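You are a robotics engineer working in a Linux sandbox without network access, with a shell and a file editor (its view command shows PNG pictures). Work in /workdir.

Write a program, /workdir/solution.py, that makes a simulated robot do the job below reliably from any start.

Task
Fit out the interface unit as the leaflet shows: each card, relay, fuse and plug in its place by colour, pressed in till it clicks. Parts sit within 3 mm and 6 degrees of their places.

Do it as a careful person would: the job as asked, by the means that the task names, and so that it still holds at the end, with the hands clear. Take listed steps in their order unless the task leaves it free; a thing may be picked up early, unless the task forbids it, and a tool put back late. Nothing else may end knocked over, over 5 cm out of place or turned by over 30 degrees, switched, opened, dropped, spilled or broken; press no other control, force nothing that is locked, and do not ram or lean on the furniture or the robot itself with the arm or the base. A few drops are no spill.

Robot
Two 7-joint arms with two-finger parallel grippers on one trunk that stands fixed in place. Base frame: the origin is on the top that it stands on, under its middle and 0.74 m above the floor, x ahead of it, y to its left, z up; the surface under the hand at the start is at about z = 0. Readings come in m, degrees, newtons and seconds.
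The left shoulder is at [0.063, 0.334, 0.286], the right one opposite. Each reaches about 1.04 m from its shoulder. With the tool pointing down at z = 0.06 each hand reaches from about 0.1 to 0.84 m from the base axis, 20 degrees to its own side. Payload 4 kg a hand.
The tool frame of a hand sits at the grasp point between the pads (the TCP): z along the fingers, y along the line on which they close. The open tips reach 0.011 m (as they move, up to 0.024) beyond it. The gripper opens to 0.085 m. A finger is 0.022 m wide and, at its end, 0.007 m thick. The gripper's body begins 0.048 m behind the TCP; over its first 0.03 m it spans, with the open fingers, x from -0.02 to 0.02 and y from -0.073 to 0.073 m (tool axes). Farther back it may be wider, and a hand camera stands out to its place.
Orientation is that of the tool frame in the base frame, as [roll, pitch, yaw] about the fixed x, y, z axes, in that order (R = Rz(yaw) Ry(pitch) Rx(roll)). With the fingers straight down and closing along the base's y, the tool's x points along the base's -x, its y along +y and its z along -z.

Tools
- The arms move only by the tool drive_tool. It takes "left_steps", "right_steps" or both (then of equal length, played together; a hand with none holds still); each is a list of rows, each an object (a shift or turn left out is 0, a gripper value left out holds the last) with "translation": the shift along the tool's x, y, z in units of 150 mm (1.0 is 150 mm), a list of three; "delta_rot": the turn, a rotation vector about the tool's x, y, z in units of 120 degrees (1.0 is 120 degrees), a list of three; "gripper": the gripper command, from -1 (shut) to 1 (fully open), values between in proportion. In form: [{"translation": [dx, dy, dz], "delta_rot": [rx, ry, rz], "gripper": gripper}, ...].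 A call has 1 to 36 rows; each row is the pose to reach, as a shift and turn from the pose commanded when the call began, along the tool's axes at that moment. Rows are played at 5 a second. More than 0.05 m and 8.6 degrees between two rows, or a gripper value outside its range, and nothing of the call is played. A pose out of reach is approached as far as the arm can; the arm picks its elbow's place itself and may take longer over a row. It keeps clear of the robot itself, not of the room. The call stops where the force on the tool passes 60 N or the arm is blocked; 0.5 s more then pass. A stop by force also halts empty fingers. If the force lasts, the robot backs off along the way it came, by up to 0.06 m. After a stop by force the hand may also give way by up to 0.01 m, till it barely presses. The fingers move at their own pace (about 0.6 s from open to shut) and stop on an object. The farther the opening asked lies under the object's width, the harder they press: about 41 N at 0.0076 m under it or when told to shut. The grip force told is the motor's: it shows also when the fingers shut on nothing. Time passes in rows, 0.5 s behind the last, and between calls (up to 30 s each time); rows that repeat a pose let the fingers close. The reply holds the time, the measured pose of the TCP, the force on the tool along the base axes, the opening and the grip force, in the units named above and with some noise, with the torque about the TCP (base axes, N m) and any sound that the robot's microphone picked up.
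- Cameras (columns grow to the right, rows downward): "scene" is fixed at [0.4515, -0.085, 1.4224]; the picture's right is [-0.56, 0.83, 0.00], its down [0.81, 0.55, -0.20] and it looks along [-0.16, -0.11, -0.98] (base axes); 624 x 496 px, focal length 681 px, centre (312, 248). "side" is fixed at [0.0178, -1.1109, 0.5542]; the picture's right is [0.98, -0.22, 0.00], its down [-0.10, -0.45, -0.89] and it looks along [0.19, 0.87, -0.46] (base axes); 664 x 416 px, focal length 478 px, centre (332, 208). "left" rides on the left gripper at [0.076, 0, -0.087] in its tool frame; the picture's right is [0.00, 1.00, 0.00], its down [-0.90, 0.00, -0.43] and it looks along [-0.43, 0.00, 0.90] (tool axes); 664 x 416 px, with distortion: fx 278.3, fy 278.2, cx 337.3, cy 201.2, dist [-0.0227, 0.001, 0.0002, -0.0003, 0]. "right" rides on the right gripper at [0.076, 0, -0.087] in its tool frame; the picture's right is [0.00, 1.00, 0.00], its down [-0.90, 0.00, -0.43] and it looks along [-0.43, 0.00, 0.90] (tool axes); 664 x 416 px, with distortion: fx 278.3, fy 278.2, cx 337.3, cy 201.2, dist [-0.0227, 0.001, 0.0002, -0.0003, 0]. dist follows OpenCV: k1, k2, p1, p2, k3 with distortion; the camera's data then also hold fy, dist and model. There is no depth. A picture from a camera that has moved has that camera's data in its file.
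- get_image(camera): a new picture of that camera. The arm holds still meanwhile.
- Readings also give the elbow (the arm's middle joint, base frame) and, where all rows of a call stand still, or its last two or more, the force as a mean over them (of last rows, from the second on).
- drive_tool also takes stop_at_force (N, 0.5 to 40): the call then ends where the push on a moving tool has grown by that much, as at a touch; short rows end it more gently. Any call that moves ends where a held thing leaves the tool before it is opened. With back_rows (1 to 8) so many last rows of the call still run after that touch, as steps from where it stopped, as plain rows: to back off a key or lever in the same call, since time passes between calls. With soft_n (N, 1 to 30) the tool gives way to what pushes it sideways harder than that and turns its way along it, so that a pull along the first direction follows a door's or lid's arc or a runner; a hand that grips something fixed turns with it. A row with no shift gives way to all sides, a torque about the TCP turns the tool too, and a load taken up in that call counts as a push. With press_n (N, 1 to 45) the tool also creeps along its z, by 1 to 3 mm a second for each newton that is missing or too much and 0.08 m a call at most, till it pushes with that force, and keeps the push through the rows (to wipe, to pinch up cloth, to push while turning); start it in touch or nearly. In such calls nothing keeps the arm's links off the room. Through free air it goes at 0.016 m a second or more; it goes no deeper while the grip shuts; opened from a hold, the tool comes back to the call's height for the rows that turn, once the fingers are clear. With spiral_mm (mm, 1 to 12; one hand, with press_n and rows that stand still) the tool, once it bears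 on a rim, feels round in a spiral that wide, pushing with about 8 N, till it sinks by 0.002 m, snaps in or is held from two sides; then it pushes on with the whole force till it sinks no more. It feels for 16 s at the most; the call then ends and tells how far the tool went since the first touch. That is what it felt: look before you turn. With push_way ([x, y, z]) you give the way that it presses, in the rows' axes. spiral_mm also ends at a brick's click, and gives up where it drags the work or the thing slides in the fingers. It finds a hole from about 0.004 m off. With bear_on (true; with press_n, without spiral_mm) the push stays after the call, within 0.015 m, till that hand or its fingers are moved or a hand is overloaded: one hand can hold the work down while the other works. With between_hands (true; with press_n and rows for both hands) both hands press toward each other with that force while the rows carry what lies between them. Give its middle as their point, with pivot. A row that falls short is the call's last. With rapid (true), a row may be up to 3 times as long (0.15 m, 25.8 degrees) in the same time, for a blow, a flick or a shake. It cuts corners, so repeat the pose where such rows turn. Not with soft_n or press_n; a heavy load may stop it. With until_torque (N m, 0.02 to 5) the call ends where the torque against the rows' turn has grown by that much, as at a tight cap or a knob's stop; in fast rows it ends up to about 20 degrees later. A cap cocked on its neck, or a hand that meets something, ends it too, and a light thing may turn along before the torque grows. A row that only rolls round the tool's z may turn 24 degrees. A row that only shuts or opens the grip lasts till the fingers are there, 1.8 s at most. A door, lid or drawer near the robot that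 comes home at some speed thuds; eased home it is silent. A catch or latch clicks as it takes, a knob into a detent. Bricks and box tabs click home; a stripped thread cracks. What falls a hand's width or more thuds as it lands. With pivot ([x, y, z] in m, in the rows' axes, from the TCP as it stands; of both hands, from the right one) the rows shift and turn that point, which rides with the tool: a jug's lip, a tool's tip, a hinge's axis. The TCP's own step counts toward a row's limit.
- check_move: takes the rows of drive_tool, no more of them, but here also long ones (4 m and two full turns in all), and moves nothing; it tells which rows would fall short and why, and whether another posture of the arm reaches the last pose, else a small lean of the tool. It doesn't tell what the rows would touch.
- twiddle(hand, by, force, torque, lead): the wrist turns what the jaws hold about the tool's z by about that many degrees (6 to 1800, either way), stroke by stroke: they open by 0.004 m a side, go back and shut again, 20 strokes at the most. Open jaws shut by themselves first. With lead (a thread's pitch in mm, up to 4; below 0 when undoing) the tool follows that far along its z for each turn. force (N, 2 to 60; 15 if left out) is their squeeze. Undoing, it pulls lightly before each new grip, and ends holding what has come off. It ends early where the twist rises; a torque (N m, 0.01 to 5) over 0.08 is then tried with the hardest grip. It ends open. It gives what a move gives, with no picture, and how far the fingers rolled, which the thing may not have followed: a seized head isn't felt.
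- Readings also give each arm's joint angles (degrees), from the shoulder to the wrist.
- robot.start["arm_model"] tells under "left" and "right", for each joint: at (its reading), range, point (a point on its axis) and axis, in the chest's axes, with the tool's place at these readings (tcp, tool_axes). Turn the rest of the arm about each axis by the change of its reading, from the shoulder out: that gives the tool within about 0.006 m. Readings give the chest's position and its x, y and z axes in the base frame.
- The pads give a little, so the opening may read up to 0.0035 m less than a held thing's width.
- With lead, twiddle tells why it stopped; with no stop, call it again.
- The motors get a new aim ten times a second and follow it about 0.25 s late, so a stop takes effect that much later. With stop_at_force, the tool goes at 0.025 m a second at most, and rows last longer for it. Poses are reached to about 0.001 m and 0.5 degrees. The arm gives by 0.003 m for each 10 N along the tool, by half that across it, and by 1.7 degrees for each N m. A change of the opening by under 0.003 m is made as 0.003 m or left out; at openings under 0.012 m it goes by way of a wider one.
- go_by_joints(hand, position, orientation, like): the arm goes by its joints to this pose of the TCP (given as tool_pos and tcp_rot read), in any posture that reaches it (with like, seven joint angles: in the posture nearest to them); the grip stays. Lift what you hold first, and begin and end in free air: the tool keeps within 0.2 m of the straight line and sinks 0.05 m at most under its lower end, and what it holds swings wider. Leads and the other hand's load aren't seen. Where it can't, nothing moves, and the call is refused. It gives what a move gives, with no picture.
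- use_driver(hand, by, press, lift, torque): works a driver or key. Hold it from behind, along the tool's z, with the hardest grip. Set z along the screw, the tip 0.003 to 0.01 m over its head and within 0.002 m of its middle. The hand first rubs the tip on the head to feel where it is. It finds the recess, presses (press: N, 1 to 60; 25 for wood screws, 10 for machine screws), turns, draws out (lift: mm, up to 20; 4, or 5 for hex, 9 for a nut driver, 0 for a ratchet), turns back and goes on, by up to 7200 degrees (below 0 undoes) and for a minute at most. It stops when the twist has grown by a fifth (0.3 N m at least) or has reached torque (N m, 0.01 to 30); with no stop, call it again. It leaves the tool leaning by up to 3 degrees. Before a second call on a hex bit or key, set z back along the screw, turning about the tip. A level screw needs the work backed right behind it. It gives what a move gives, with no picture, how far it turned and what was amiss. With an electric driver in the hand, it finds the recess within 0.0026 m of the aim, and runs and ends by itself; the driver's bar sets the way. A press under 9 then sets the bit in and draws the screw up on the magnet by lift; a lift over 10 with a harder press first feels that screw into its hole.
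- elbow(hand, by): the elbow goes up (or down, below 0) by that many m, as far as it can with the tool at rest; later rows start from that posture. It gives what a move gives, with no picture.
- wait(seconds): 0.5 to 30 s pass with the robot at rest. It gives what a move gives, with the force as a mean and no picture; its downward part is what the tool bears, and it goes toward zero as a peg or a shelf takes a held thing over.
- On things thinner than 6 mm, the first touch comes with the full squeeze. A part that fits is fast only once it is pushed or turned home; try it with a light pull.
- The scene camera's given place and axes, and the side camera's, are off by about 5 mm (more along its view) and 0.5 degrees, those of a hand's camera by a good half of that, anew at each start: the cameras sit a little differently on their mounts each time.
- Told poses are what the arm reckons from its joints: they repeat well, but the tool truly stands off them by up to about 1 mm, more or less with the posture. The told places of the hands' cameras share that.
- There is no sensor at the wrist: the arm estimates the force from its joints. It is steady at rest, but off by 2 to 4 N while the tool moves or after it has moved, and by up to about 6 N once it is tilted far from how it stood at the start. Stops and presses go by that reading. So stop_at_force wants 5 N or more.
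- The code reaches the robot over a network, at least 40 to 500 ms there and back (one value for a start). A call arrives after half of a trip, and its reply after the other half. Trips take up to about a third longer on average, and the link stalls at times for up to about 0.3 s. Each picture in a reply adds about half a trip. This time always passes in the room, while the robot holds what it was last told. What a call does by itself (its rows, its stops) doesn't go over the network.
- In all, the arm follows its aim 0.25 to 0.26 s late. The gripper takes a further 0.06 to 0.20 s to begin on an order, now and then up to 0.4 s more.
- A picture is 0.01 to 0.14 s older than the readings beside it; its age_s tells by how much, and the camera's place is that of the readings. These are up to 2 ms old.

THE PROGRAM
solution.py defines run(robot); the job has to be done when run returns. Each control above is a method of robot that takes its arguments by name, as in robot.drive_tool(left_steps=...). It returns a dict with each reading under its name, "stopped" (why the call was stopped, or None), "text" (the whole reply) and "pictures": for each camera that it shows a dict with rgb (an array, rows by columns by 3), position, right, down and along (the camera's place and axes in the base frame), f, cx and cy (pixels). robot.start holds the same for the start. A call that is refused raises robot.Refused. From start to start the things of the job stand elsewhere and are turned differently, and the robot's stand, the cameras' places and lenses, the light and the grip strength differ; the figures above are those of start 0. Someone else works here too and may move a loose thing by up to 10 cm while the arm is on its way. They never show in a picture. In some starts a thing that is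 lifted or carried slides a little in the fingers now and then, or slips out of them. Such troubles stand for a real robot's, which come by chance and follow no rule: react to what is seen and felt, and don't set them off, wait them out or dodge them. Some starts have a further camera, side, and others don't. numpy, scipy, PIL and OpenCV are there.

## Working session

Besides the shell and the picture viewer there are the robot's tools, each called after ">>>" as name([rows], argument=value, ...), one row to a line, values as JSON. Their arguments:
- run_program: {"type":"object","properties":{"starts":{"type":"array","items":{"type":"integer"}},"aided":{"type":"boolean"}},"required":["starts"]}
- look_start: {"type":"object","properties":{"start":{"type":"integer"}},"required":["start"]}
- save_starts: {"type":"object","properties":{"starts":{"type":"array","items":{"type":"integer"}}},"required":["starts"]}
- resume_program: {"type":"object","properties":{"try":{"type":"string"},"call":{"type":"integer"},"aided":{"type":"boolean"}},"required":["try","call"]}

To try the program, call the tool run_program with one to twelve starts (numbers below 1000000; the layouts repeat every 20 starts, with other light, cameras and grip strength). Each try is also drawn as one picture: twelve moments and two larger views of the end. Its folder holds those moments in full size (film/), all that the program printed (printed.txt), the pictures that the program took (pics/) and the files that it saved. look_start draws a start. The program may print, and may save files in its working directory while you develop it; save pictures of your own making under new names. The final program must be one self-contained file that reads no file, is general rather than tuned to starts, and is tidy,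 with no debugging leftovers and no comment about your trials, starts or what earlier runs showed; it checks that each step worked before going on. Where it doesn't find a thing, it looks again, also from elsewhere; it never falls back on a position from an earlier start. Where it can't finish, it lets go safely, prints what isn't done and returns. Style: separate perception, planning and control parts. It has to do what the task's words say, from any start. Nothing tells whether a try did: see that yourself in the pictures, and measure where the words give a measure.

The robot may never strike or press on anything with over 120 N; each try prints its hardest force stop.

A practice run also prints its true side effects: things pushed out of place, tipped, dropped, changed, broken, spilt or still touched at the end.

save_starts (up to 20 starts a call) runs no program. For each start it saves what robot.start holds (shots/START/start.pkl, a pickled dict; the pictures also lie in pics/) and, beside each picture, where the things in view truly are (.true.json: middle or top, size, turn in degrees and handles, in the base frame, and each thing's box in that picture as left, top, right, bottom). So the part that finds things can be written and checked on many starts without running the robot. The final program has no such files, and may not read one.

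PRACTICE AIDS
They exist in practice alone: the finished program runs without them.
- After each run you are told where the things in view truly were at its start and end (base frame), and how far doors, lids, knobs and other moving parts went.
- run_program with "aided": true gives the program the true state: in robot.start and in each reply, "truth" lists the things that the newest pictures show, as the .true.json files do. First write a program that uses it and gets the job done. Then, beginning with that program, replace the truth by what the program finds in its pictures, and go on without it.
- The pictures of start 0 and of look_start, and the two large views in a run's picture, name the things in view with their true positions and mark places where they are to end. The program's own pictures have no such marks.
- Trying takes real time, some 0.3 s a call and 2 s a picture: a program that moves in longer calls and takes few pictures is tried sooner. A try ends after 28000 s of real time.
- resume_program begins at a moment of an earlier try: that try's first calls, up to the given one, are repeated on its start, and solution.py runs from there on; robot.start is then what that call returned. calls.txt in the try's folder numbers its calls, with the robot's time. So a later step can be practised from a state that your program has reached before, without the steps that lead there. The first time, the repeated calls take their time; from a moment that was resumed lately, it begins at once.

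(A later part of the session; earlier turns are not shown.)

```bash
cd /workdir && cat dev/src/23_find.py dev/src/30_kin.py dev/src/32_look.py
```

```text
# ======================================================================================================================
# Perception: finding the things of the job
# ======================================================================================================================


@dataclass(eq=False)
class Part:
    kind: Kind
    colour: str
    pose: np.ndarray
    loose: bool = False   # it does not stand in a pocket, slot or socket
    stray: bool = False   # it is loose and has come to rest on or against something else than the bench

    def __str__(self):
        return f"{self.colour} {self.kind.name}"

    @property
    def centre(self):
        return apply(self.pose, self.kind.middle)

    @property
    def bulk(self):
        return self.kind.solids.at(self.pose)


def best_of(fits):
    return max(fits, key=lambda fit: fit.merit)


def locate_unit(view):
    return refit_unit(view, search_widely([view], UNIT, flat_pose(320, 0, -90), (200, 400), 180, 28, blockers=ROBOT_BULK))


def refit_unit(view, pose):
    """Fits the unit with a camera that is not calibrated yet, so that it may seem a little too near, far or tilted."""
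    line = unit(pose[:3, 3] - view.eye)
    return max((fit_upright([view], UNIT, shift(*depth * line) @ pose, 4, 1, 4, 0.5, reaches=(4, 3, 2.5, 2, 1.5))
                for depth in (-7, 0, 7)), key=lambda fit: fit.support)


def locate(views, shape, near, radius, swivel, level, **options):
    """The pose of a large thing that stands on the bench within the radius of a pose; None if it does not show."""
    fit = fit_upright(views, shape, search_widely(views, shape, near, radius, swivel, level, **options), 4, 1.5, **options)
    return fit.pose if fit.support > 0.2 and fit.agreement > 0.5 else None


def read_leaflet(view, leaflet):
    """The colour for each socket, from the drawing of the finished unit; None if it does not show clearly."""
    nudges = np.array(list(itertools.product(np.arange(-6, 6.1, 0.5), np.arange(-6, 6.1, 0.5), [0])))
    tables = {kind: [] for kind in COLOURS}
    for kind, seat in SOCKETS:
        patch = kind.solids[kind.finishes.index("paint")].surface()[0] * (0.6, 0.9, 0)
        points = apply(leaflet @ PLAN, nudges[:, None] + apply(seat, np.unique(patch, axis=0)) * (PLAN_SCALE, PLAN_SCALE, 0))
        if not view.sees(points[len(nudges) // 2]).all():
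            return None
        tables[kind].append([view.sample(likeness(view, colour), view.pixels(points)).mean(1) * (colour != "white")
                             for colour in COLOURS[kind]])
    nudge = sum(np.max(table, axis=1).sum(0) for table in tables.values()).argmax()
    colours = []
    for kind, table in tables.items():
        shares = np.array(table)[..., nudge]
        for row, column in zip(*linear_sum_assignment(-shares)):
            colours.append(COLOURS[kind][column])
            if colours[-1] != "white" and shares[row, column] < max(0.1, shares[row].max()):
                return None
    return colours


def recognise(views, kind, poses, blockers):
    """The part that stands in about one of the poses, in a pocket or slot; None if there is none."""
    fits = [fit_upright(views, kind, pose, 2, 1.5, 0.3, 1.5, paint=COLOURS[kind], blockers=blockers) for pose in poses]
    fit = best_of(fits)
    shares = {colour: agreement(views, kind, fit.pose, colour, blockers) for colour in COLOURS[kind]}
    colour = max(shares, key=shares.get)
    return Part(kind, colour, fit.pose) if fit.support > 0.3 and shares[colour] > 0.45 else None


def parts_in_holder(views, holder, blockers):
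    """The holder's pose, the right way round, and the parts that stand in it."""
    holder = best_of(fit_upright(views, HOLDER, holder @ flip, 3, 1.5, paint="rose", blockers=blockers)
                     for flip in HALF_TURNS).pose
    found = [recognise(views, kind, [holder @ seat], blockers + HOLDER.solids.at(holder)) for kind, seat in POCKETS]
    return holder, [part for part in found if part]


def cards_in_rack(views, rack, slots, blockers):
    """The rack's pose and the cards that stand in it, given the slots that are thought to be filled."""
    rack = fit_upright(views, rack_with_cards(slots), rack, 3, 1.5, paint=COLOURS[CARD], blockers=blockers).pose
    found = []
    for slot in SLOTS:
        around = joined(CARD.solids.at(other) for other in slots if other is not slot) + RACK_BULK
        found.append(recognise(views, CARD, [rack @ slot @ flip for flip in HALF_TURNS], blockers + around.at(rack)))
    return rack, [card for card in found if card]


def spot_paint(views, finish, spots, blockers, lookalikes):
    """Places in a grid of spots, clearest first, where the views show a patch of the finish that is not accounted for."""
    cover = np.zeros(spots.shape[:2], np.float32)
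    for view in views:
        values = unexplained(view, finish, spots, lookalikes)
        values[values > 0] *= view.sees(spots[values > 0], blockers)
        cover = np.maximum(cover, cv2.blur(values, (7, 7)))
    places = []
    while cover.max() > 0.2 and len(places) < 4:
        places.append(spots[np.unravel_index(cover.argmax(), cover.shape)])
        cover[np.linalg.norm((spots - places[-1])[..., :2], axis=-1) < 35] = 0
    return places


def identify_loose(views, kind, colour, place, blockers):
    """Fits of a part that rests on the bench near the place, in each way that its colours allow, best first."""
    poses = np.concatenate([shift(*place[:2]) @ turn("z", np.arange(0, 360, 10)) @ rest for rest in kind.rests])
    cell = max(1.0, kind.height / 50)
    matches = search(views, kind, poses, 22 * cell, 12, cell, blockers, colour)
    guesses = kind.distinct([pose for score, pose in matches if score > 0.6 * matches[0][0]], 8)
    fits = [fit_upright(views, kind, pose, 2, 5, paint=colour, blockers=blockers) for pose in guesses]
    return sorted(fits, key=lambda fit: -fit.merit)


def identify_stray(views, kind, colour, place, blockers, lookalikes):
    """Fits of a part that has come to rest near the place, on or against anything, best first."""
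    centre = paint_centre(views, kind.cue(colour), place, 1.3 * kind.height, blockers, lookalikes)
    guesses = [] if centre is None else search_freely(views, kind, colour, centre, blockers, lookalikes)
    fits = [fit_edges(views, kind, pose, pose @ shift(*kind.heart), (3, 3, 3, 6, 6, 6), paint=colour, blockers=blockers,
                      reaches=(5, 4, 3, 2.5, 2, 1.5)) for pose in guesses]
    return sorted(fits, key=lambda fit: -fit.merit)


def is_clear_cut(kind, fits, support, lead):
    """Whether the best of the fits is well supported, and those that differ from it stay below a share of its merit."""
    return bool(fits) and fits[0].support > support and fits[0].agreement > 0.5 and all(
        fit.merit < lead * fits[0].merit or kind.alike(fit.pose, fits[0].pose) for fit in fits[1:])


def refit_part(view, part, blockers):
    """Fits a part again from close by, where it may be up to a centimetre from where it was thought to be."""
    level = part.bulk.corners()[..., 2].max() - 4
    guesses = [shift(*nudge) @ part.pose for nudge in ((0, 0), (3, 0), (-3, 0), (0, 3), (0, -3))]
    if part.loose:
        poses = shift(*part.centre) @ turn("z", np.arange(-15, 16, 5)) @ shift(*-part.centre) @ part.pose
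        guesses += [pose for _, pose in search([view], part.kind, poses, 10, level, 1, blockers, part.colour)[:2]]
    return best_of(fit_upright([view], part.kind, guess, 2, 2.5, 0.3, 0.3 if part.loose else 1.5, paint=part.colour,
                               blockers=blockers) for guess in guesses)


def fit_held(view, part, grip):
    """Fits the part between the fingers. It may have slid down, as it hangs now or as it hung when it was lifted.

    Only a slide across the line of sight shows, so of these two ways the one is tried that lies more across it.
    """
    pose, pads = view.tool @ inverse(grip), view.tool @ shift(z=finger_tip(view.opening) - 10)
    sight = apply(inverse(pose), view.eye) - part.kind.middle
    up = min(pose[2, :3], part.pose[2, :3], key=lambda way: abs(way @ sight))
    slides = np.arange(0, 13, 1.5)
    fits = [fit_edges([view], part.kind, pose @ shift(*-slide * up), pads, (0.3, 0.5, 0.3, 0.2, 0.3, 0.2),
                      paint=part.colour, reaches=(2.5, 2, 1.5)) for slide in slides]
    merits = np.array([fit.merit * fit.agreement for fit in fits]) * np.exp(-slides / 25)
    return fits[merits.argmax() if merits.max() > 1.1 * merits[0] else 0]


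# ======================================================================================================================
# Perception: what is known about the bench
# ======================================================================================================================


@dataclass
class Bench:
    unit: np.ndarray = None
    leaflet: np.ndarray = None
    holder: np.ndarray = None
    rack: np.ndarray = None
    parts: list = field(default_factory=list)     # those that wait to be fitted
    fitted: dict = field(default_factory=dict)    # by the number of the socket
    unexplored: Solids = field(default_factory=lambda: box(4000, 4000, (0, 280)))

    def things(self, without=None):
        """All that stands on the bench and may hide something."""
        fixtures = ((UNIT_BULK, self.unit), (LEAFLET_BULK, self.leaflet), (HOLDER.solids, self.holder),
                    (RACK_BULK, self.rack))
        return (ROBOT_BULK + joined(bulk.at(pose) for bulk, pose in fixtures if pose is not None)
                + joined(part.bulk for part in self.parts + list(self.fitted.values()) if part is not without))

    def obstacles(self, without=None):
        borders = BENCH_BORDERS.at(flat_pose(320, -185, -90) if self.unit is None else self.unit)
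        return self.things(without) + BENCH_TOP + borders + self.unexplored

    def lookalikes(self, colours):
        """The known things that show any of the colours."""
        parts = [part.bulk for part in self.parts + list(self.fitted.values())
                 if set(colours) & {*part.kind.cue(part.colour), "blue" if part.kind is CARD else None}]
        backplane = BACKPLANE.at(self.unit) if "green" in colours else Solids()
        return (joined(parts) + backplane + LEAFLET_BULK[:1].at(self.leaflet) + ROBOT_BULK).grown(3)

    def spots(self, cell, level=0.0):
        """A level grid over the bench top."""
        xs, ys = np.meshgrid(*(np.arange(*span, cell) for span in BENCH_AREA))
        return apply(self.unit, np.stack([xs, ys, np.full(xs.shape, level)], axis=-1))

    def ledges(self, cell, level):
        """A grid over the bench top and over all that stands on it, the given level above either."""
        spots, things = self.spots(cell, 140.0), self.things() + BENCH_TOP
        drops = np.array([things.entries(row, -UP[None]).min(0) for row in spots])
        return spots - (np.clip(drops, 0, 140) - level)[..., None] * UP


# ======================================================================================================================
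# Planning: arm postures and routes
# ======================================================================================================================

ELBOW_SWINGS = np.array([0, -15, 15, -30, 30, -45, 45, -60, 60])
PARKED = np.array([0.0, -5, 0, 45, 0, 45, 0])


def zyz_angles(rotations, flip):
    """Angles of turns about z, y and z that make up the rotations; flip (1 or -1) is the sign of the middle one."""
    first = np.arctan2(flip * rotations[..., 1, 2], flip * rotations[..., 0, 2])
    middle = flip * np.arccos(np.clip(rotations[..., 2, 2], -1, 1))
    last = np.arctan2(flip * rotations[..., 2, 1], -flip * rotations[..., 2, 0])
    return np.degrees(np.stack([first, middle, last], axis=-1))


class Kinematics:
    """One arm: three joints at the shoulder, one at the elbow and three at the wrist."""

    def __init__(self, model, chest):
        self.limits = np.array(model["range"], float)
        self.axes, self.points = np.zeros((7, 3)), np.zeros((7, 3))
        moved = np.eye(4)
        for i, reading in enumerate(model["at"]):
            back = inverse(moved) @ chest
            self.axes[i] = unit(back[:3, :3] @ model["axis"][i])
            self.points[i] = apply(back, 1000 * np.array(model["point"][i]))
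            moved = moved @ self.joint_motion(i, np.array([reading]))[0]
        tool_axes = Rotation.from_matrix(np.array(model["tool_axes"]).T).as_matrix()
        self.home = inverse(moved) @ chest @ pose_of(tool_axes, 1000 * np.array(model["tcp"]))
        self.signs = np.sign(self.axes.sum(1))
        heights = np.r_[self.points[[1, 3, 5], 2], self.home[2, 3]]
        self.shoulder = np.r_[self.points[0, :2], heights[0]]
        self.upper, self.fore, self.hand = np.diff(heights)
        self.links = joined(box(0, 0, span, radius).at(shift(*self.points[joint]))
                            for joint, span, radius in ((1, (170, self.upper), 60), (3, (0, self.fore), 56)))

    def joint_motion(self, joint, angles):
        rotations = Rotation.from_rotvec(np.outer(angles, self.axes[joint]), degrees=True).as_matrix()
        return pose_of(rotations, self.points[joint] - rotations @ self.points[joint])

    def forward(self, postures):
        """The tool's poses and the poses of the two long links, for rows of joint angles."""
        postures = np.atleast_2d(postures)
        chain = list(itertools.accumulate((self.joint_motion(i, postures[:, i]) for i in range(7)), np.matmul))
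        return chain[6] @ self.home, np.stack([chain[2], chain[4]], axis=1) @ self.links.poses

    def tool(self, posture):
        return self.forward(posture)[0][0]

    def postures(self, tools):
        """Joint angles (tools x options x 7) for the elbow swings and both wrist bends, and how strained each is."""
        span = tools[:, None, :3, 3] - self.hand * tools[:, None, :3, 2] - self.shoulder
        distance, ahead = np.linalg.norm(span, axis=-1, keepdims=True), unit(span)
        along = np.clip((distance ** 2 + self.upper ** 2 - self.fore ** 2) / (2 * distance), -self.upper, self.upper)
        aside = unit(np.cross(UP, ahead))
        swing = np.radians(ELBOW_SWINGS)[:, None]
        outward = np.cross(ahead, aside) * np.cos(swing) + aside * np.sin(swing)
        upper = (ahead * along + outward * np.sqrt(self.upper ** 2 - along ** 2)) / self.upper
        hinge = np.cross(outward, ahead)
        bend = np.degrees(np.arccos(np.clip((upper * unit(span - self.upper * upper)).sum(-1), -1, 1)))
        frames = np.stack([np.cross(hinge, upper), hinge, upper], axis=-1)
        forward, backward = zyz_angles(frames, 1), zyz_angles(frames, -1)
        shoulder = np.where(np.abs(forward[..., 2:]) <= 90, forward, backward)
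        forearm = frames @ turn("y", bend)[..., :3, :3]
        wrist = np.swapaxes(forearm, -1, -2) @ tools[:, None, :3, :3] @ self.home[:3, :3].T
        angles = np.concatenate([np.concatenate([shoulder, bend[..., None], zyz_angles(wrist, flip)], axis=-1)
                                 for flip in (1, -1)], axis=1) * self.signs
        room = np.minimum(angles - self.limits[:, 0], self.limits[:, 1] - angles) - (10, 4, 10, 2, 10, 4, 8)
        room[..., 3] = np.minimum(room[..., 3], angles[..., 3] - 22)
        strain = (np.exp(-np.maximum(room, 0) / 6).sum(-1) + np.tile(np.abs(ELBOW_SWINGS), 2) / 90
                  + np.abs(angles[..., 4]) / 180)
        return angles, np.where(room.min(-1) > 0, strain, np.inf)

    def best_postures(self, tools, rise, obstacles):
        """For each pose the easiest posture at the top of a straight rise from it, and its cost (inf if none)."""
        low, strain = self.postures(tools)
        high, strain_high = self.postures(raised(tools, rise))
        costs = np.maximum(strain, strain_high)
        costs[np.abs(high - low)[..., 3:].max(-1) > 70] = np.inf
        for postures in (low, high) if rise else (low,):
            left = np.isfinite(costs)
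            gaps = obstacles.gaps(self.forward(postures[left])[1], self.links, 50) if left.any() else 0
            costs[left] += np.where(gaps > 10, (50 - gaps) / 60, np.inf)
        best, rows = costs.argmin(1), np.arange(len(tools))
        return high[rows, best], costs[rows, best]

    def reaching(self, posture, goal):
        """The posture near the given one that brings the tool to the goal, leaning where it has to."""
        weights = np.array([1, 1, 1, 0.7, 0.7, 0.7])
        for _ in range(8):
            tools = self.forward(posture + np.r_[np.zeros((1, 7)), np.eye(7)])[0]
            errors = np.array([twist_of(inverse(goal) @ tool) for tool in tools]) * weights
            slopes = errors[1:] - errors[0]
            step = np.linalg.solve(slopes @ slopes.T + 0.3 * np.eye(7), -slopes @ errors[0])
            posture = np.clip(posture + np.clip(step, -15, 15), self.limits[:, 0] + 3, self.limits[:, 1] - 1)
        return posture

    def bulk(self, posture, opening):
        tools, links = self.forward(posture)
        return Solids(links[0], self.links.half, self.links.radius) + hand_bulk(opening).at(tools[0])


def plan_route(kinematics, start, goal, load, obstacles):
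    """Postures between which the joints can move evenly while the arm and its load keep clear; None if none is found."""

    def gaps(postures):
        tools, links = kinematics.forward(postures)
        return np.minimum(obstacles.gaps(tools[:, None] @ load.poses, load, 25),
                          obstacles.gaps(links, kinematics.links, 25))

    end_gaps = gaps([start, goal])
    end_points = kinematics.forward([start, goal])[0][:, :3, 3]

    def is_clear(a, b):
        postures = np.linspace(a, b, int(np.abs(a - b).max() / 2) + 3)
        away = np.linalg.norm(kinematics.forward(postures)[0][:, None, :3, 3] - end_points, axis=-1)
        return (gaps(postures) >= np.minimum(18, (end_gaps - 1.5 + 0.15 * away).min(1))).all()

    nodes = [start, goal] + [np.where([1, 0, 0, 0, 1, 0, 1], posture, PARKED) for posture in (start, goal)]
    for offsets in ([(0, 0, 50), (0, 0, 110), (0, 0, 200)],
                    [(x, y, z) for x, y in ((90, 0), (-70, 0), (30, 90), (30, -90)) for z in (90, 220)] + [(0, 0, 350)]):
        nodes += [kinematics.reaching(posture, shift(*offset) @ kinematics.tool(posture)) for offset in offsets
                  for posture in (start, goal, (start + goal) / 2)]
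        queue, reached = [(0.0, 0.0, (0,))], set()
        while queue:
            _, length, path = heapq.heappop(queue)
            last = path[-1]
            if last in reached or (len(path) > 1 and not is_clear(nodes[path[-2]], nodes[last])):
                continue
            if last == 1:
                return [nodes[i] for i in path[1:]]
            reached.add(last)
            for i in set(range(len(nodes))) - reached:
                total = length + np.linalg.norm(nodes[i] - nodes[last]) + 10
                heapq.heappush(queue, (total + np.linalg.norm(nodes[i] - goal), total, path + (i,)))
    return None


# ======================================================================================================================
# Planning: where to look from
# ======================================================================================================================

VIEW_DIRECTIONS = [(0, 0)] + [(azimuth, slant) for slant in (14, 28, 42) for azimuth in range(0, 360, 45)]
VIEW_POSES = np.array([turn("z", azimuth) @ turn("y", slant) @ turn("z", roll - azimuth) @ turn("x", 180)
                       for azimuth, slant in VIEW_DIRECTIONS for roll in range(0, 360, 30)])


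def patch(centre, width, length=None):
    """A level grid of points around a place."""
    steps = np.linspace(-0.5, 0.5, 5)
    return centre + np.array([(a * width, b * (length or width), 0) for a in steps for b in steps])


def plan_views(arm, points, distance, obstacles, blockers, earlier=(), line=-UP, aslant=False):
    """Postures, best first, in which the camera sees the points unlike the earlier views do.

    It looks about along the given line, or else aslant to it and from a side from which it has not looked before.
    """
    cameras = shift(*points.mean(0)) @ VIEW_POSES @ shift(z=-distance) @ turn("x", -8)
    tools = cameras @ inverse(CAMERA_MOUNT)
    postures, costs = arm.kinematics.best_postures(tools, 0, obstacles)
    bulk = hand_bulk(FULL_OPENING)
    costs[obstacles.gaps(tools[:, None] @ bulk.poses, bulk) < 22] = np.inf
    costs += np.abs(postures - arm.posture).max(1) / 90
    slants = angles_to(VIEW_POSES[:, :3, 2], line)
    if aslant:
        costs += np.abs(slants - 33) / 7
        costs += sum(6 * ramp(angles_to(VIEW_POSES[:, :3, 2], points.mean(0) - view.eye), 50, 10) for view in earlier)
    else:
        costs += slants / 22
    own = fingers(FULL_OPENING) + finger_links(FULL_OPENING)
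    for i in np.flatnonzero(np.isfinite(costs)):
        seen = (arm.camera.frames(arm.camera.pixels(apply(inverse(cameras[i]), points)), 15)
                & ~(own.grown(5).at(tools[i]) + blockers).hide(cameras[i, :3, 3], points))
        costs[i] += 12 * (1 - seen.mean())
        costs[i] += sum(5 * ramp(difference(cameras[i], view.pose)[1], 100, 20) for view in earlier if not aslant)
    return [(costs[i], postures[i], tools[i]) for i in np.argsort(costs)[:6] if np.isfinite(costs[i])]
```

```bash
cd /workdir && cat dev/src/33_grip.py dev/src/40_arm.py dev/src/41_crew.py
```

```text
# ======================================================================================================================
# Planning: grips, and transfers of a part from one place to another
# ======================================================================================================================

GRIP_PLAY = 10.0     # how much wider than a part the fingers are as they come down around it
LEAST_GAP = 1.4      # between the fingers and anything that they must not touch
MOST_TILT = 58.0     # of the tool from the vertical


@dataclass(eq=False)
class Grip:
    pose: np.ndarray   # of the tool in the part's frame
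    axis: int          # of the part, along which the fingers close
    width: float
    cost: float


@dataclass(eq=False)
class Transfer:
    """A way to take a part to a target pose, with the postures above both ends."""
    arm: "Arm"
    grip: Grip
    target: np.ndarray
    above_source: np.ndarray
    above_target: np.ndarray
    cost: float
    staged: bool = False   # the target is a free place on the bench


@lru_cache(maxsize=None)
def grip_table(kind, axis):
    """Tool poses (angles x offsets) that close along an axis of the part, and how much of it the pads then cover."""
    hold = kind.holds[axis]
    middle = hold.poses[0] @ pose_of(np.roll(np.eye(3), axis - 1, axis=0))
    half = np.roll(hold.half[0], 1 - axis)
    tip = finger_tip(2 * half[1])
    offsets = [(x, 0, depth - tip) for x in range(-14, 15, 2) for depth in np.arange(-4, 16, 1.0)]
    poses = turn("y", np.arange(0, 360, 5))[:, None] @ pose_of(position=offsets)
    section = np.array([(x, 0, z, 1) for x in np.linspace(-0.95, 0.95, 20) * half[0]
                        for z in np.linspace(-0.95, 0.95, 20) * half[2]])
    shares = []
    for row in poses:
        x, _, z, _ = np.moveaxis(inverse(row) @ section.T, -2, 0)
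        shares.append(((np.abs(x) < PAD_WIDTH / 2) & (z < tip) & (z > tip - PAD_LENGTH)).mean(-1))
    return middle @ poses, 4 * half[0] * half[2] * np.array(shares)


def tilts(tools):
    return angles_to(tools[..., :3, 2], -UP)


def way_out(pose, axis):
    """The steepest way along which open fingers can leave a part that they flank along one of its axes."""
    return unit(UP - pose[2, axis] * pose[:3, axis])


def fitting_grips(part, ends, least_area=40):
    """Grips whose fingers keep clear at all the ends, each of which is a pose of the part with the obstacles there."""
    kind, grips = part.kind, []
    for axis, hold in kind.holds.items():
        slope = max(abs(pose[2, axis]) for pose, _ in ends)
        if slope > 0.8 or (axis == kind.spare_axis and not part.loose):
            continue
        width = 2 * hold.half[0, axis]
        poses, areas = grip_table(kind, axis)
        leans = np.array([tilts(pose @ poses) for pose, _ in ends])
        costs = 1.5 * np.log(400 / np.clip(areas, 1, 400)) + 0.5 * ((leans / 45) ** 2).sum(0) + areas / 4000
        costs[(areas < least_area) | (leans > MOST_TILT).any(0)] = np.inf
        jaws = fingers(width + GRIP_PLAY, width) + finger_links(width + GRIP_PLAY).grown(1.5)
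        flanges = kind.solids[kind.solids.half[:, axis] > width / 2 + 3]
        for pose, obstacles in ends:
            around = obstacles.near(apply(pose, kind.middle), 190) + flanges.at(pose)
            for away in (0, 15, 35) if abs(pose[2, axis]) > 0.1 else (0,):
                left = np.isfinite(costs)
                tools = shift(*away * way_out(pose, axis)) @ pose @ poses[left]
                gaps = around.gaps(tools[:, None] @ jaws.poses, jaws, 5)
                costs[left] += np.where(gaps < LEAST_GAP, np.inf, 0 if away else 0.12 * (5 - gaps))
        for row, offset in enumerate(costs.argmin(1)):
            if np.isfinite(costs[row, offset]):
                grips += [Grip(poses[row, offset] @ flip, axis, width, costs[row, offset] + slope) for flip in HALF_TURNS]
    return grips


def reach_costs(arm, grips, poses, lift, obstacles):
    """For a part in each of the poses and each of the grips: the posture above it, and its cost (inf if none)."""
    tools = (poses[:, None] @ np.array([grip.pose for grip in grips])).reshape(-1, 4, 4)
    postures, costs = arm.kinematics.best_postures(tools, lift, obstacles)
    for height in (0, lift / 2, lift):
        left = np.isfinite(costs)
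        gaps = obstacles.gaps(raised(tools[left, None], height) @ HAND_BODY.poses, HAND_BODY, 20)
        costs[left] += np.where(gaps < 6, np.inf, (20 - gaps) / 25)
    return postures.reshape(len(poses), len(grips), 7), costs.reshape(len(poses), len(grips))


def transfers(arm, kind, grips, source, targets, obstacles, most=None):
    """The ways in which an arm can take a part from the source to any of the targets, with the given grips."""
    if not grips:
        return []
    (starts,), (costs,) = reach_costs(arm, grips, source[None], kind.lift, obstacles)
    costs = costs + [grip.cost for grip in grips]
    chosen = [i for i in np.argsort(costs)[:most] if np.isfinite(costs[i])]
    if not chosen:
        return []
    ends, end_costs = reach_costs(arm, [grips[i] for i in chosen], targets, kind.lift, obstacles)
    totals = costs[chosen] + end_costs + np.abs(ends - starts[chosen]).max(-1) / 250
    return [Transfer(arm, grips[chosen[j]], targets[i], starts[chosen[j]], ends[i, j], totals[i, j])
            for i, j in zip(*np.nonzero(np.isfinite(totals)))]


def free_places(bench, part, count=14):
    """Places on the bench, spread out and as near the part as may be, with room for it and the fingers."""
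    spots = bench.spots(20)[5:-5, 5:-5].reshape(-1, 3)
    room = box(0, 0, (0, 40))
    gaps = bench.things(part).gaps(pose_of(position=spots)[:, None] @ room.poses, room, 150)
    costs = np.linalg.norm(spots - part.centre, axis=1) / 4 - np.minimum(gaps, 110)
    costs[(gaps < 0.7 * part.kind.height + 35) | (spots[:, 0] < 130)] = np.inf
    places = []
    while len(places) < count and np.isfinite(costs.min()):
        places.append(spots[costs.argmin()])
        costs[np.linalg.norm(spots - places[-1], axis=1) < 75] = np.inf
    return places


def plan_direct(part, seat, bench, workspaces):
    """Transfers straight into the socket. The workspaces give the obstacles for each arm."""
    plans = []
    for target in seat @ part.kind.turns:
        grips = fitting_grips(part, [(part.pose, bench.obstacles(part)), (target, bench.obstacles(part))])
        for arm, obstacles in workspaces.items():
            plans += transfers(arm, part.kind, grips, part.pose, target[None], obstacles)
    return plans


def plan_staged(part, seat, bench, workspaces):
    """Transfers that lay the part on a free place, turned so that it can be taken into the socket from there."""
    kind, plans = part.kind, []
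    layings = np.concatenate([shift(*place) @ turn("z", np.arange(0, 360, 30)) for place in free_places(bench, part)])
    for rest in kind.lyings:
        places, onward = layings @ rest, {}
        grips = fitting_grips(part, [(part.pose, bench.obstacles(part)), (rest, BENCH_TOP)], least_area=12)
        for target in seat @ kind.turns if grips else []:
            onward_grips = fitting_grips(part, [(target, bench.obstacles(part)), (rest, BENCH_TOP)])
            for arm, obstacles in workspaces.items():
                for way in transfers(arm, kind, onward_grips, target, places, obstacles, most=4):
                    onward[way.target.tobytes()] = min(way.cost, onward.get(way.target.tobytes(), np.inf))
        good = sorted(places, key=lambda place: onward.get(place.tobytes(), np.inf))[:min(40, len(onward))]
        for arm, obstacles in workspaces.items() if good else []:
            for way in transfers(arm, kind, grips, part.pose, np.array(good), obstacles, most=8):
                way.cost, way.staged = onward[way.target.tobytes()] + 0.4 * way.cost + 1, True
                plans.append(way)
    return plans


def plan_clearing(part, seat, bench, workspaces):
    """Transfers that get the part out of a tight spot and onto a free place, whichever side comes to rest."""
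    kind, plans = part.kind, []
    layings = np.concatenate([shift(*place) @ turn("z", np.arange(0, 360, 60)) for place in free_places(bench, part, 6)])
    for rest in (rest @ flip for rest in kind.rests for flip in kind.turns):
        grips = fitting_grips(part, [(part.pose, bench.obstacles(part)), (rest, BENCH_TOP)], least_area=12)
        for arm, obstacles in workspaces.items():
            plans += transfers(arm, kind, grips, part.pose, layings @ rest, obstacles, most=4)
    return [replace(plan, cost=0.4 * plan.cost + 9, staged=True) for plan in plans]


# ======================================================================================================================
# Control: one arm
# ======================================================================================================================

TOUCH = 9.0         # N, at which a descent stops
LIGHT_PUSH = 18.0   # N, which a part bears on the rim of its socket without turning in the fingers
PUSH = 36.0
FIRM_PUSH = 45.0


class Setback(Exception):
    """A step did not work out; the bench has to be looked at again before the next attempt."""


@dataclass
class Load:
    part: Part          # with the pose from which it was taken
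    grip: np.ndarray    # the tool's pose in the part's frame, as last seen
    width: float


def row_of(step):
    return {"translation": (step[:3] / 150).tolist(), "delta_rot": (step[3:] / 120).tolist()}


class Arm:
    """One arm with its hand and camera, driven in this program's units."""

    def __init__(self, robot, side):
        self.robot, self.side = robot, side
        start = robot.start
        chest = pose_of(np.array(start["chest axes"], float).T, 1000 * np.array(start["chest position"]))
        self.kinematics = Kinematics(start["arm_model"][side], chest)
        self.camera = Camera.of(start["pictures"][side])
        self.read(start)
        self.load = None     # what the fingers hold
        self.unit = None     # the unit's pose as this arm and its camera make it out

    def read(self, reply):
        rotation = Rotation.from_euler("xyz", reply[f"{self.side}_tcp_rot"], degrees=True).as_matrix()
        self.pose = pose_of(rotation, 1000 * np.array(reply[f"{self.side}_tool_pos"]))
        self.posture = np.array(reply[f"{self.side}_joint angles"], float)
        self.opening = 1000 * reply[f"{self.side}_grip_width"]
        self.force = np.array(reply[f"{self.side}_wrist_force"], float)
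        return reply

    @property
    def parking(self):
        return np.where([0, 0, 0, 0, 1, 0, 1], self.posture, PARKED)

    @property
    def is_parked(self):
        return np.abs(self.posture - self.parking)[[1, 3, 5]].max() < 8

    def drive(self, rows, **options):
        return self.read(self.robot.drive_tool(**{f"{self.side}_steps": rows}, **options))

    def view_of(self, picture):
        return View(self.camera, picture["rgb"], camera_pose(picture), self.pose, self.opening)

    def picture(self):
        return self.view_of(self.robot.get_image(camera=self.side)["pictures"][self.side])

    def swing(self, posture):
        """Moves the joints evenly to a posture. Tells whether the arm kept to the postures that were meant."""
        legs = int(np.abs(posture - self.posture)[:6].max() / 50) + 1
        for step in np.linspace(self.posture, posture, legs + 1)[1:]:
            pose = self.kinematics.tool(step)
            angles = Rotation.from_matrix(pose[:3, :3]).as_euler("xyz", degrees=True)
            try:
                self.check_way(self.read(self.robot.go_by_joints(hand=self.side, position=(pose[:3, 3] / 1000).tolist(),
                                                                 orientation=angles.tolist(), like=step.tolist())))
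            except self.robot.Refused:
                self.trace(step)
            if np.abs(self.posture - step).max() > 25:
                return False
        return True

    def trace(self, posture):
        """Leads the tool along the curve that it would take if the joints moved evenly to the posture."""
        count = int(np.abs(posture - self.posture) @ (2, 2, 2, 2, 1, 1, 1) / 5) + 2
        curve = self.kinematics.forward(np.linspace(self.posture, posture, count))[0]
        for first in range(0, count - 1, 36):
            steps = inverse(curve[first]) @ curve[first + 1:first + 37]
            self.check_way(self.drive([row_of(twist_of(step)) for step in steps]))

    def check_way(self, reply):
        self.check_load()
        if reply["stopped"]:
            raise Setback(f"the {self.side} arm was stopped on its way: {reply['stopped']}")

    def move(self, pose, stride=20.0, **options):
        """Moves the tool along a straight line. Tells whether it arrived."""
        step = twist_of(inverse(self.pose) @ pose)
        count = min(int(max(np.linalg.norm(step[:3]) / stride, np.linalg.norm(step[3:]) / 4)) + 1, 36)
        reply = self.drive([row_of(step * (i + 1) / count) for i in range(count)], **options)
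        distance, angle = difference(self.pose, pose)
        return not reply["stopped"] and distance < 2.5 and angle < 1.5

    def descend(self, pose):
        """Moves gently, up to a touch that is felt twice. Tells whether it arrived."""
        return any(self.move(pose, 5, stop_at_force=TOUCH) for _ in range(2))

    def rise(self, height):
        """Moves straight up, in two goes where a push has left the commanded pose lower than the tool."""
        goal = raised(self.pose, height)
        if not self.move(goal, 12):
            self.move(goal, 12)

    def press(self, force, **options):
        """Pushes straight down with that force. Tells whether something clicked."""
        reply = self.drive([{}] * 10, press_n=force, push_way=(-self.pose[2, :3]).tolist(), **options)
        return "snap" in reply.get("heard", "")

    def press_home(self, rim):
        """Presses the load in till it clicks, feeling around for the opening while the tool is not below that level."""
        if self.press(LIGHT_PUSH):
            return True
        for force, reach in ((PUSH, 3), (PUSH, 3), (FIRM_PUSH, 5)):
            if self.pose[2, 3] > rim - 2 and self.press(force, spiral_mm=reach):
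                return True
            if self.pose[2, 3] < rim - 1.5 and self.press(force):
                return True
        return False

    def check_load(self):
        if self.load and self.opening < self.load.width - 4:
            part, self.load = self.load.part, None
            raise Setback(f"the {part} has slipped out of the fingers")

    def open_to(self, opening):
        if abs(opening - self.opening) > 1.5:
            self.drive([{"gripper": float(np.clip(2 * opening / FULL_OPENING - 1, -1, 1))}])

    def hand(self):
        """The hand and what it holds, in the tool's frame."""
        held = self.load.part.kind.solids.at(inverse(self.load.grip)) if self.load else Solids()
        return hand_bulk(self.opening) + held




# ======================================================================================================================
# Control: moving about and handling parts
# ======================================================================================================================


class Crew:
    """Both arms, of which one works while the other is parked, and what they know about the bench."""

    def __init__(self, robot):
        self.arms = self.left, self.right = Arm(robot, "left"), Arm(robot, "right")
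        self.bench = Bench()

    def other(self, arm):
        return self.right if arm is self.left else self.left

    def workspace(self, arm, without=None):
        """The obstacles for an arm once the other one is parked."""
        other = self.other(arm)
        return self.bench.obstacles(without) + other.kinematics.bulk(other.parking, FULL_OPENING)

    def go(self, arm, posture):
        """Takes an arm to a posture by a clear route. Tells whether there was one."""
        other = self.other(arm)
        obstacles = self.bench.obstacles() + other.kinematics.bulk(other.posture, other.opening)
        for _ in range(3):
            route = plan_route(arm.kinematics, arm.posture, posture, arm.hand(), obstacles)
            if route is None:
                return False
            if all(arm.swing(step) for step in route):
                return True
        return False

    def park(self, arm):
        return arm.is_parked or self.go(arm, arm.parking)

    def travel(self, arm, posture, tool):
        self.park(self.other(arm))
        return self.go(arm, arm.kinematics.reaching(posture, tool))

    def has_routes(self, part, transfer):
        """Whether the arm can get to the part, and on with it to its target."""
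        arm, grip = transfer.arm, transfer.grip
        legs = ((arm.posture, transfer.above_source, hand_bulk(grip.width + GRIP_PLAY), self.workspace(arm)),
                (transfer.above_source, transfer.above_target,
                 hand_bulk(grip.width) + part.kind.solids.at(inverse(grip.pose)), self.workspace(arm, part)))
        return all(plan_route(arm.kinematics, *leg) for leg in legs)

    def look(self, points, distance, arms=None, **wishes):
        """Takes a picture of the points from about that distance."""
        options = [(cost + arm.is_parked, arm, posture, tool) for arm in arms or self.arms for cost, posture, tool
                   in plan_views(arm, points, distance, self.workspace(arm), self.bench.things(), **wishes)]
        for _, arm, posture, tool in sorted(options, key=lambda option: option[0]):
            if self.travel(arm, posture, tool):
                arm.open_to(FULL_OPENING)
                return arm.picture()
        raise Setback("no camera can get to look at a place")

    def take(self, part, transfer):
        """Looks at the part once more from above its place, grips it and lifts it."""
        arm, grip, lift = transfer.arm, transfer.grip, part.kind.lift
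        arm.open_to(grip.width + GRIP_PLAY)
        if not self.travel(arm, transfer.above_source, raised(part.pose @ grip.pose, lift)):
            raise Setback(f"there is no clear route to the {part}")
        fit = refit_part(arm.picture(), part, self.bench.things(part))
        if fit.support < 0.3 or fit.support + fit.agreement < 0.75:
            raise Setback(f"the {part} is not where it was")
        part.pose = fit.pose
        goal = part.pose @ grip.pose
        ready = shift(*35 * way_out(part.pose, grip.axis)) @ goal
        arm.move(ready)
        if not arm.descend(goal):
            arm.move(ready)
            arm.rise(lift - 35)
            raise Setback(f"the fingers met something on their way down to the {part}")
        arm.open_to(0)
        if abs(arm.opening - grip.width) > 3.5:
            arm.open_to(grip.width + GRIP_PLAY)
            arm.move(ready)
            arm.rise(lift - 35)
            raise Setback(f"the fingers did not close properly on the {part}")
        self.bench.parts.remove(part)
        arm.load = Load(part, grip.pose, grip.width)
        arm.rise(lift)
        arm.check_load()

    def carry(self, transfer):
        """Carries the load to above its target."""
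        arm, part = transfer.arm, transfer.arm.load.part
        if not self.travel(arm, transfer.above_target, raised(transfer.target @ arm.load.grip, part.kind.lift)):
            raise Setback(f"there is no clear route for the {part}")

    def measure_grip(self, arm):
        """Sees how the load sits in the fingers now. Returns the picture."""
        arm.check_load()
        view = arm.picture()
        fit = fit_held(view, arm.load.part, arm.load.grip)
        if fit.support < 0.15 or fit.agreement < 0.25:
            raise Setback(f"the {arm.load.part} does not show in the fingers as it should")
        arm.load.grip = inverse(fit.pose) @ view.tool
        return view

    def release(self, arm, **state):
        """Lets go of the load and lifts the hand off it. Returns the part, with what is new in its state."""
        part, width, arm.load = arm.load.part, arm.load.width, None
        arm.open_to(width + GRIP_PLAY - 2)
        arm.rise(min(part.kind.lift, 70))
        return replace(part, **state)

    def lay_down(self, transfer):
        arm = transfer.arm
        self.carry(transfer)
        goal = transfer.target @ arm.load.grip
        arm.move(raised(goal, 30))
        arm.descend(raised(goal, -0.5))
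        self.bench.parts.append(self.release(arm, pose=transfer.target, loose=True, stray=False))

    def insert(self, transfer, number):
        """Pushes the load into its socket till it clicks, and lets go."""
        arm, part = transfer.arm, transfer.arm.load.part
        self.carry(transfer)
        view = self.measure_grip(arm)
        place = inverse(self.bench.unit) @ transfer.target
        goal = self.sight_unit(arm, view, place) @ place @ arm.load.grip
        arm.move(raised(goal, part.kind.entry + 18))
        if arm.descend(raised(goal, part.kind.entry + 3)):
            arm.descend(raised(goal, part.kind.foot + 2))
        if not arm.press_home(goal[2, 3] + part.kind.foot):
            arm.rise(raised(goal, part.kind.lift)[2, 3] - arm.pose[2, 3])
            raise Setback(f"the {part} does not click into its socket")
        self.bench.fitted[number] = self.release(arm, pose=transfer.target, loose=False, stray=False)

    def sight_unit(self, arm, view, place):
        """The unit's pose as the arm makes it out in its present posture, to be exact around a place on it."""
        blockers = joined(part.bulk for part in self.bench.fitted.values())
        blockers += arm.load.part.kind.solids.at(view.tool @ inverse(arm.load.grip)).grown(2)
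        fit = fit_edges([view], UNIT, arm.unit, arm.unit @ place, (0.4, 0.4, 0.2, 0, 0, 0.1), blockers=blockers,
                        reaches=(3, 2, 1.5))
        return fit.pose if fit.support > 0.35 else arm.unit

    def put_back(self, arm):
        """Returns the load to where it was taken from."""
        part = arm.load.part
        goal = part.pose @ arm.load.grip
        postures, costs = arm.kinematics.best_postures(goal[None], part.kind.lift, self.workspace(arm))
        self.travel(arm, postures[0], raised(goal, part.kind.lift))
        if not arm.descend(goal) and not part.loose:
            arm.press(12, spiral_mm=3)
        self.bench.parts.append(self.release(arm))
```

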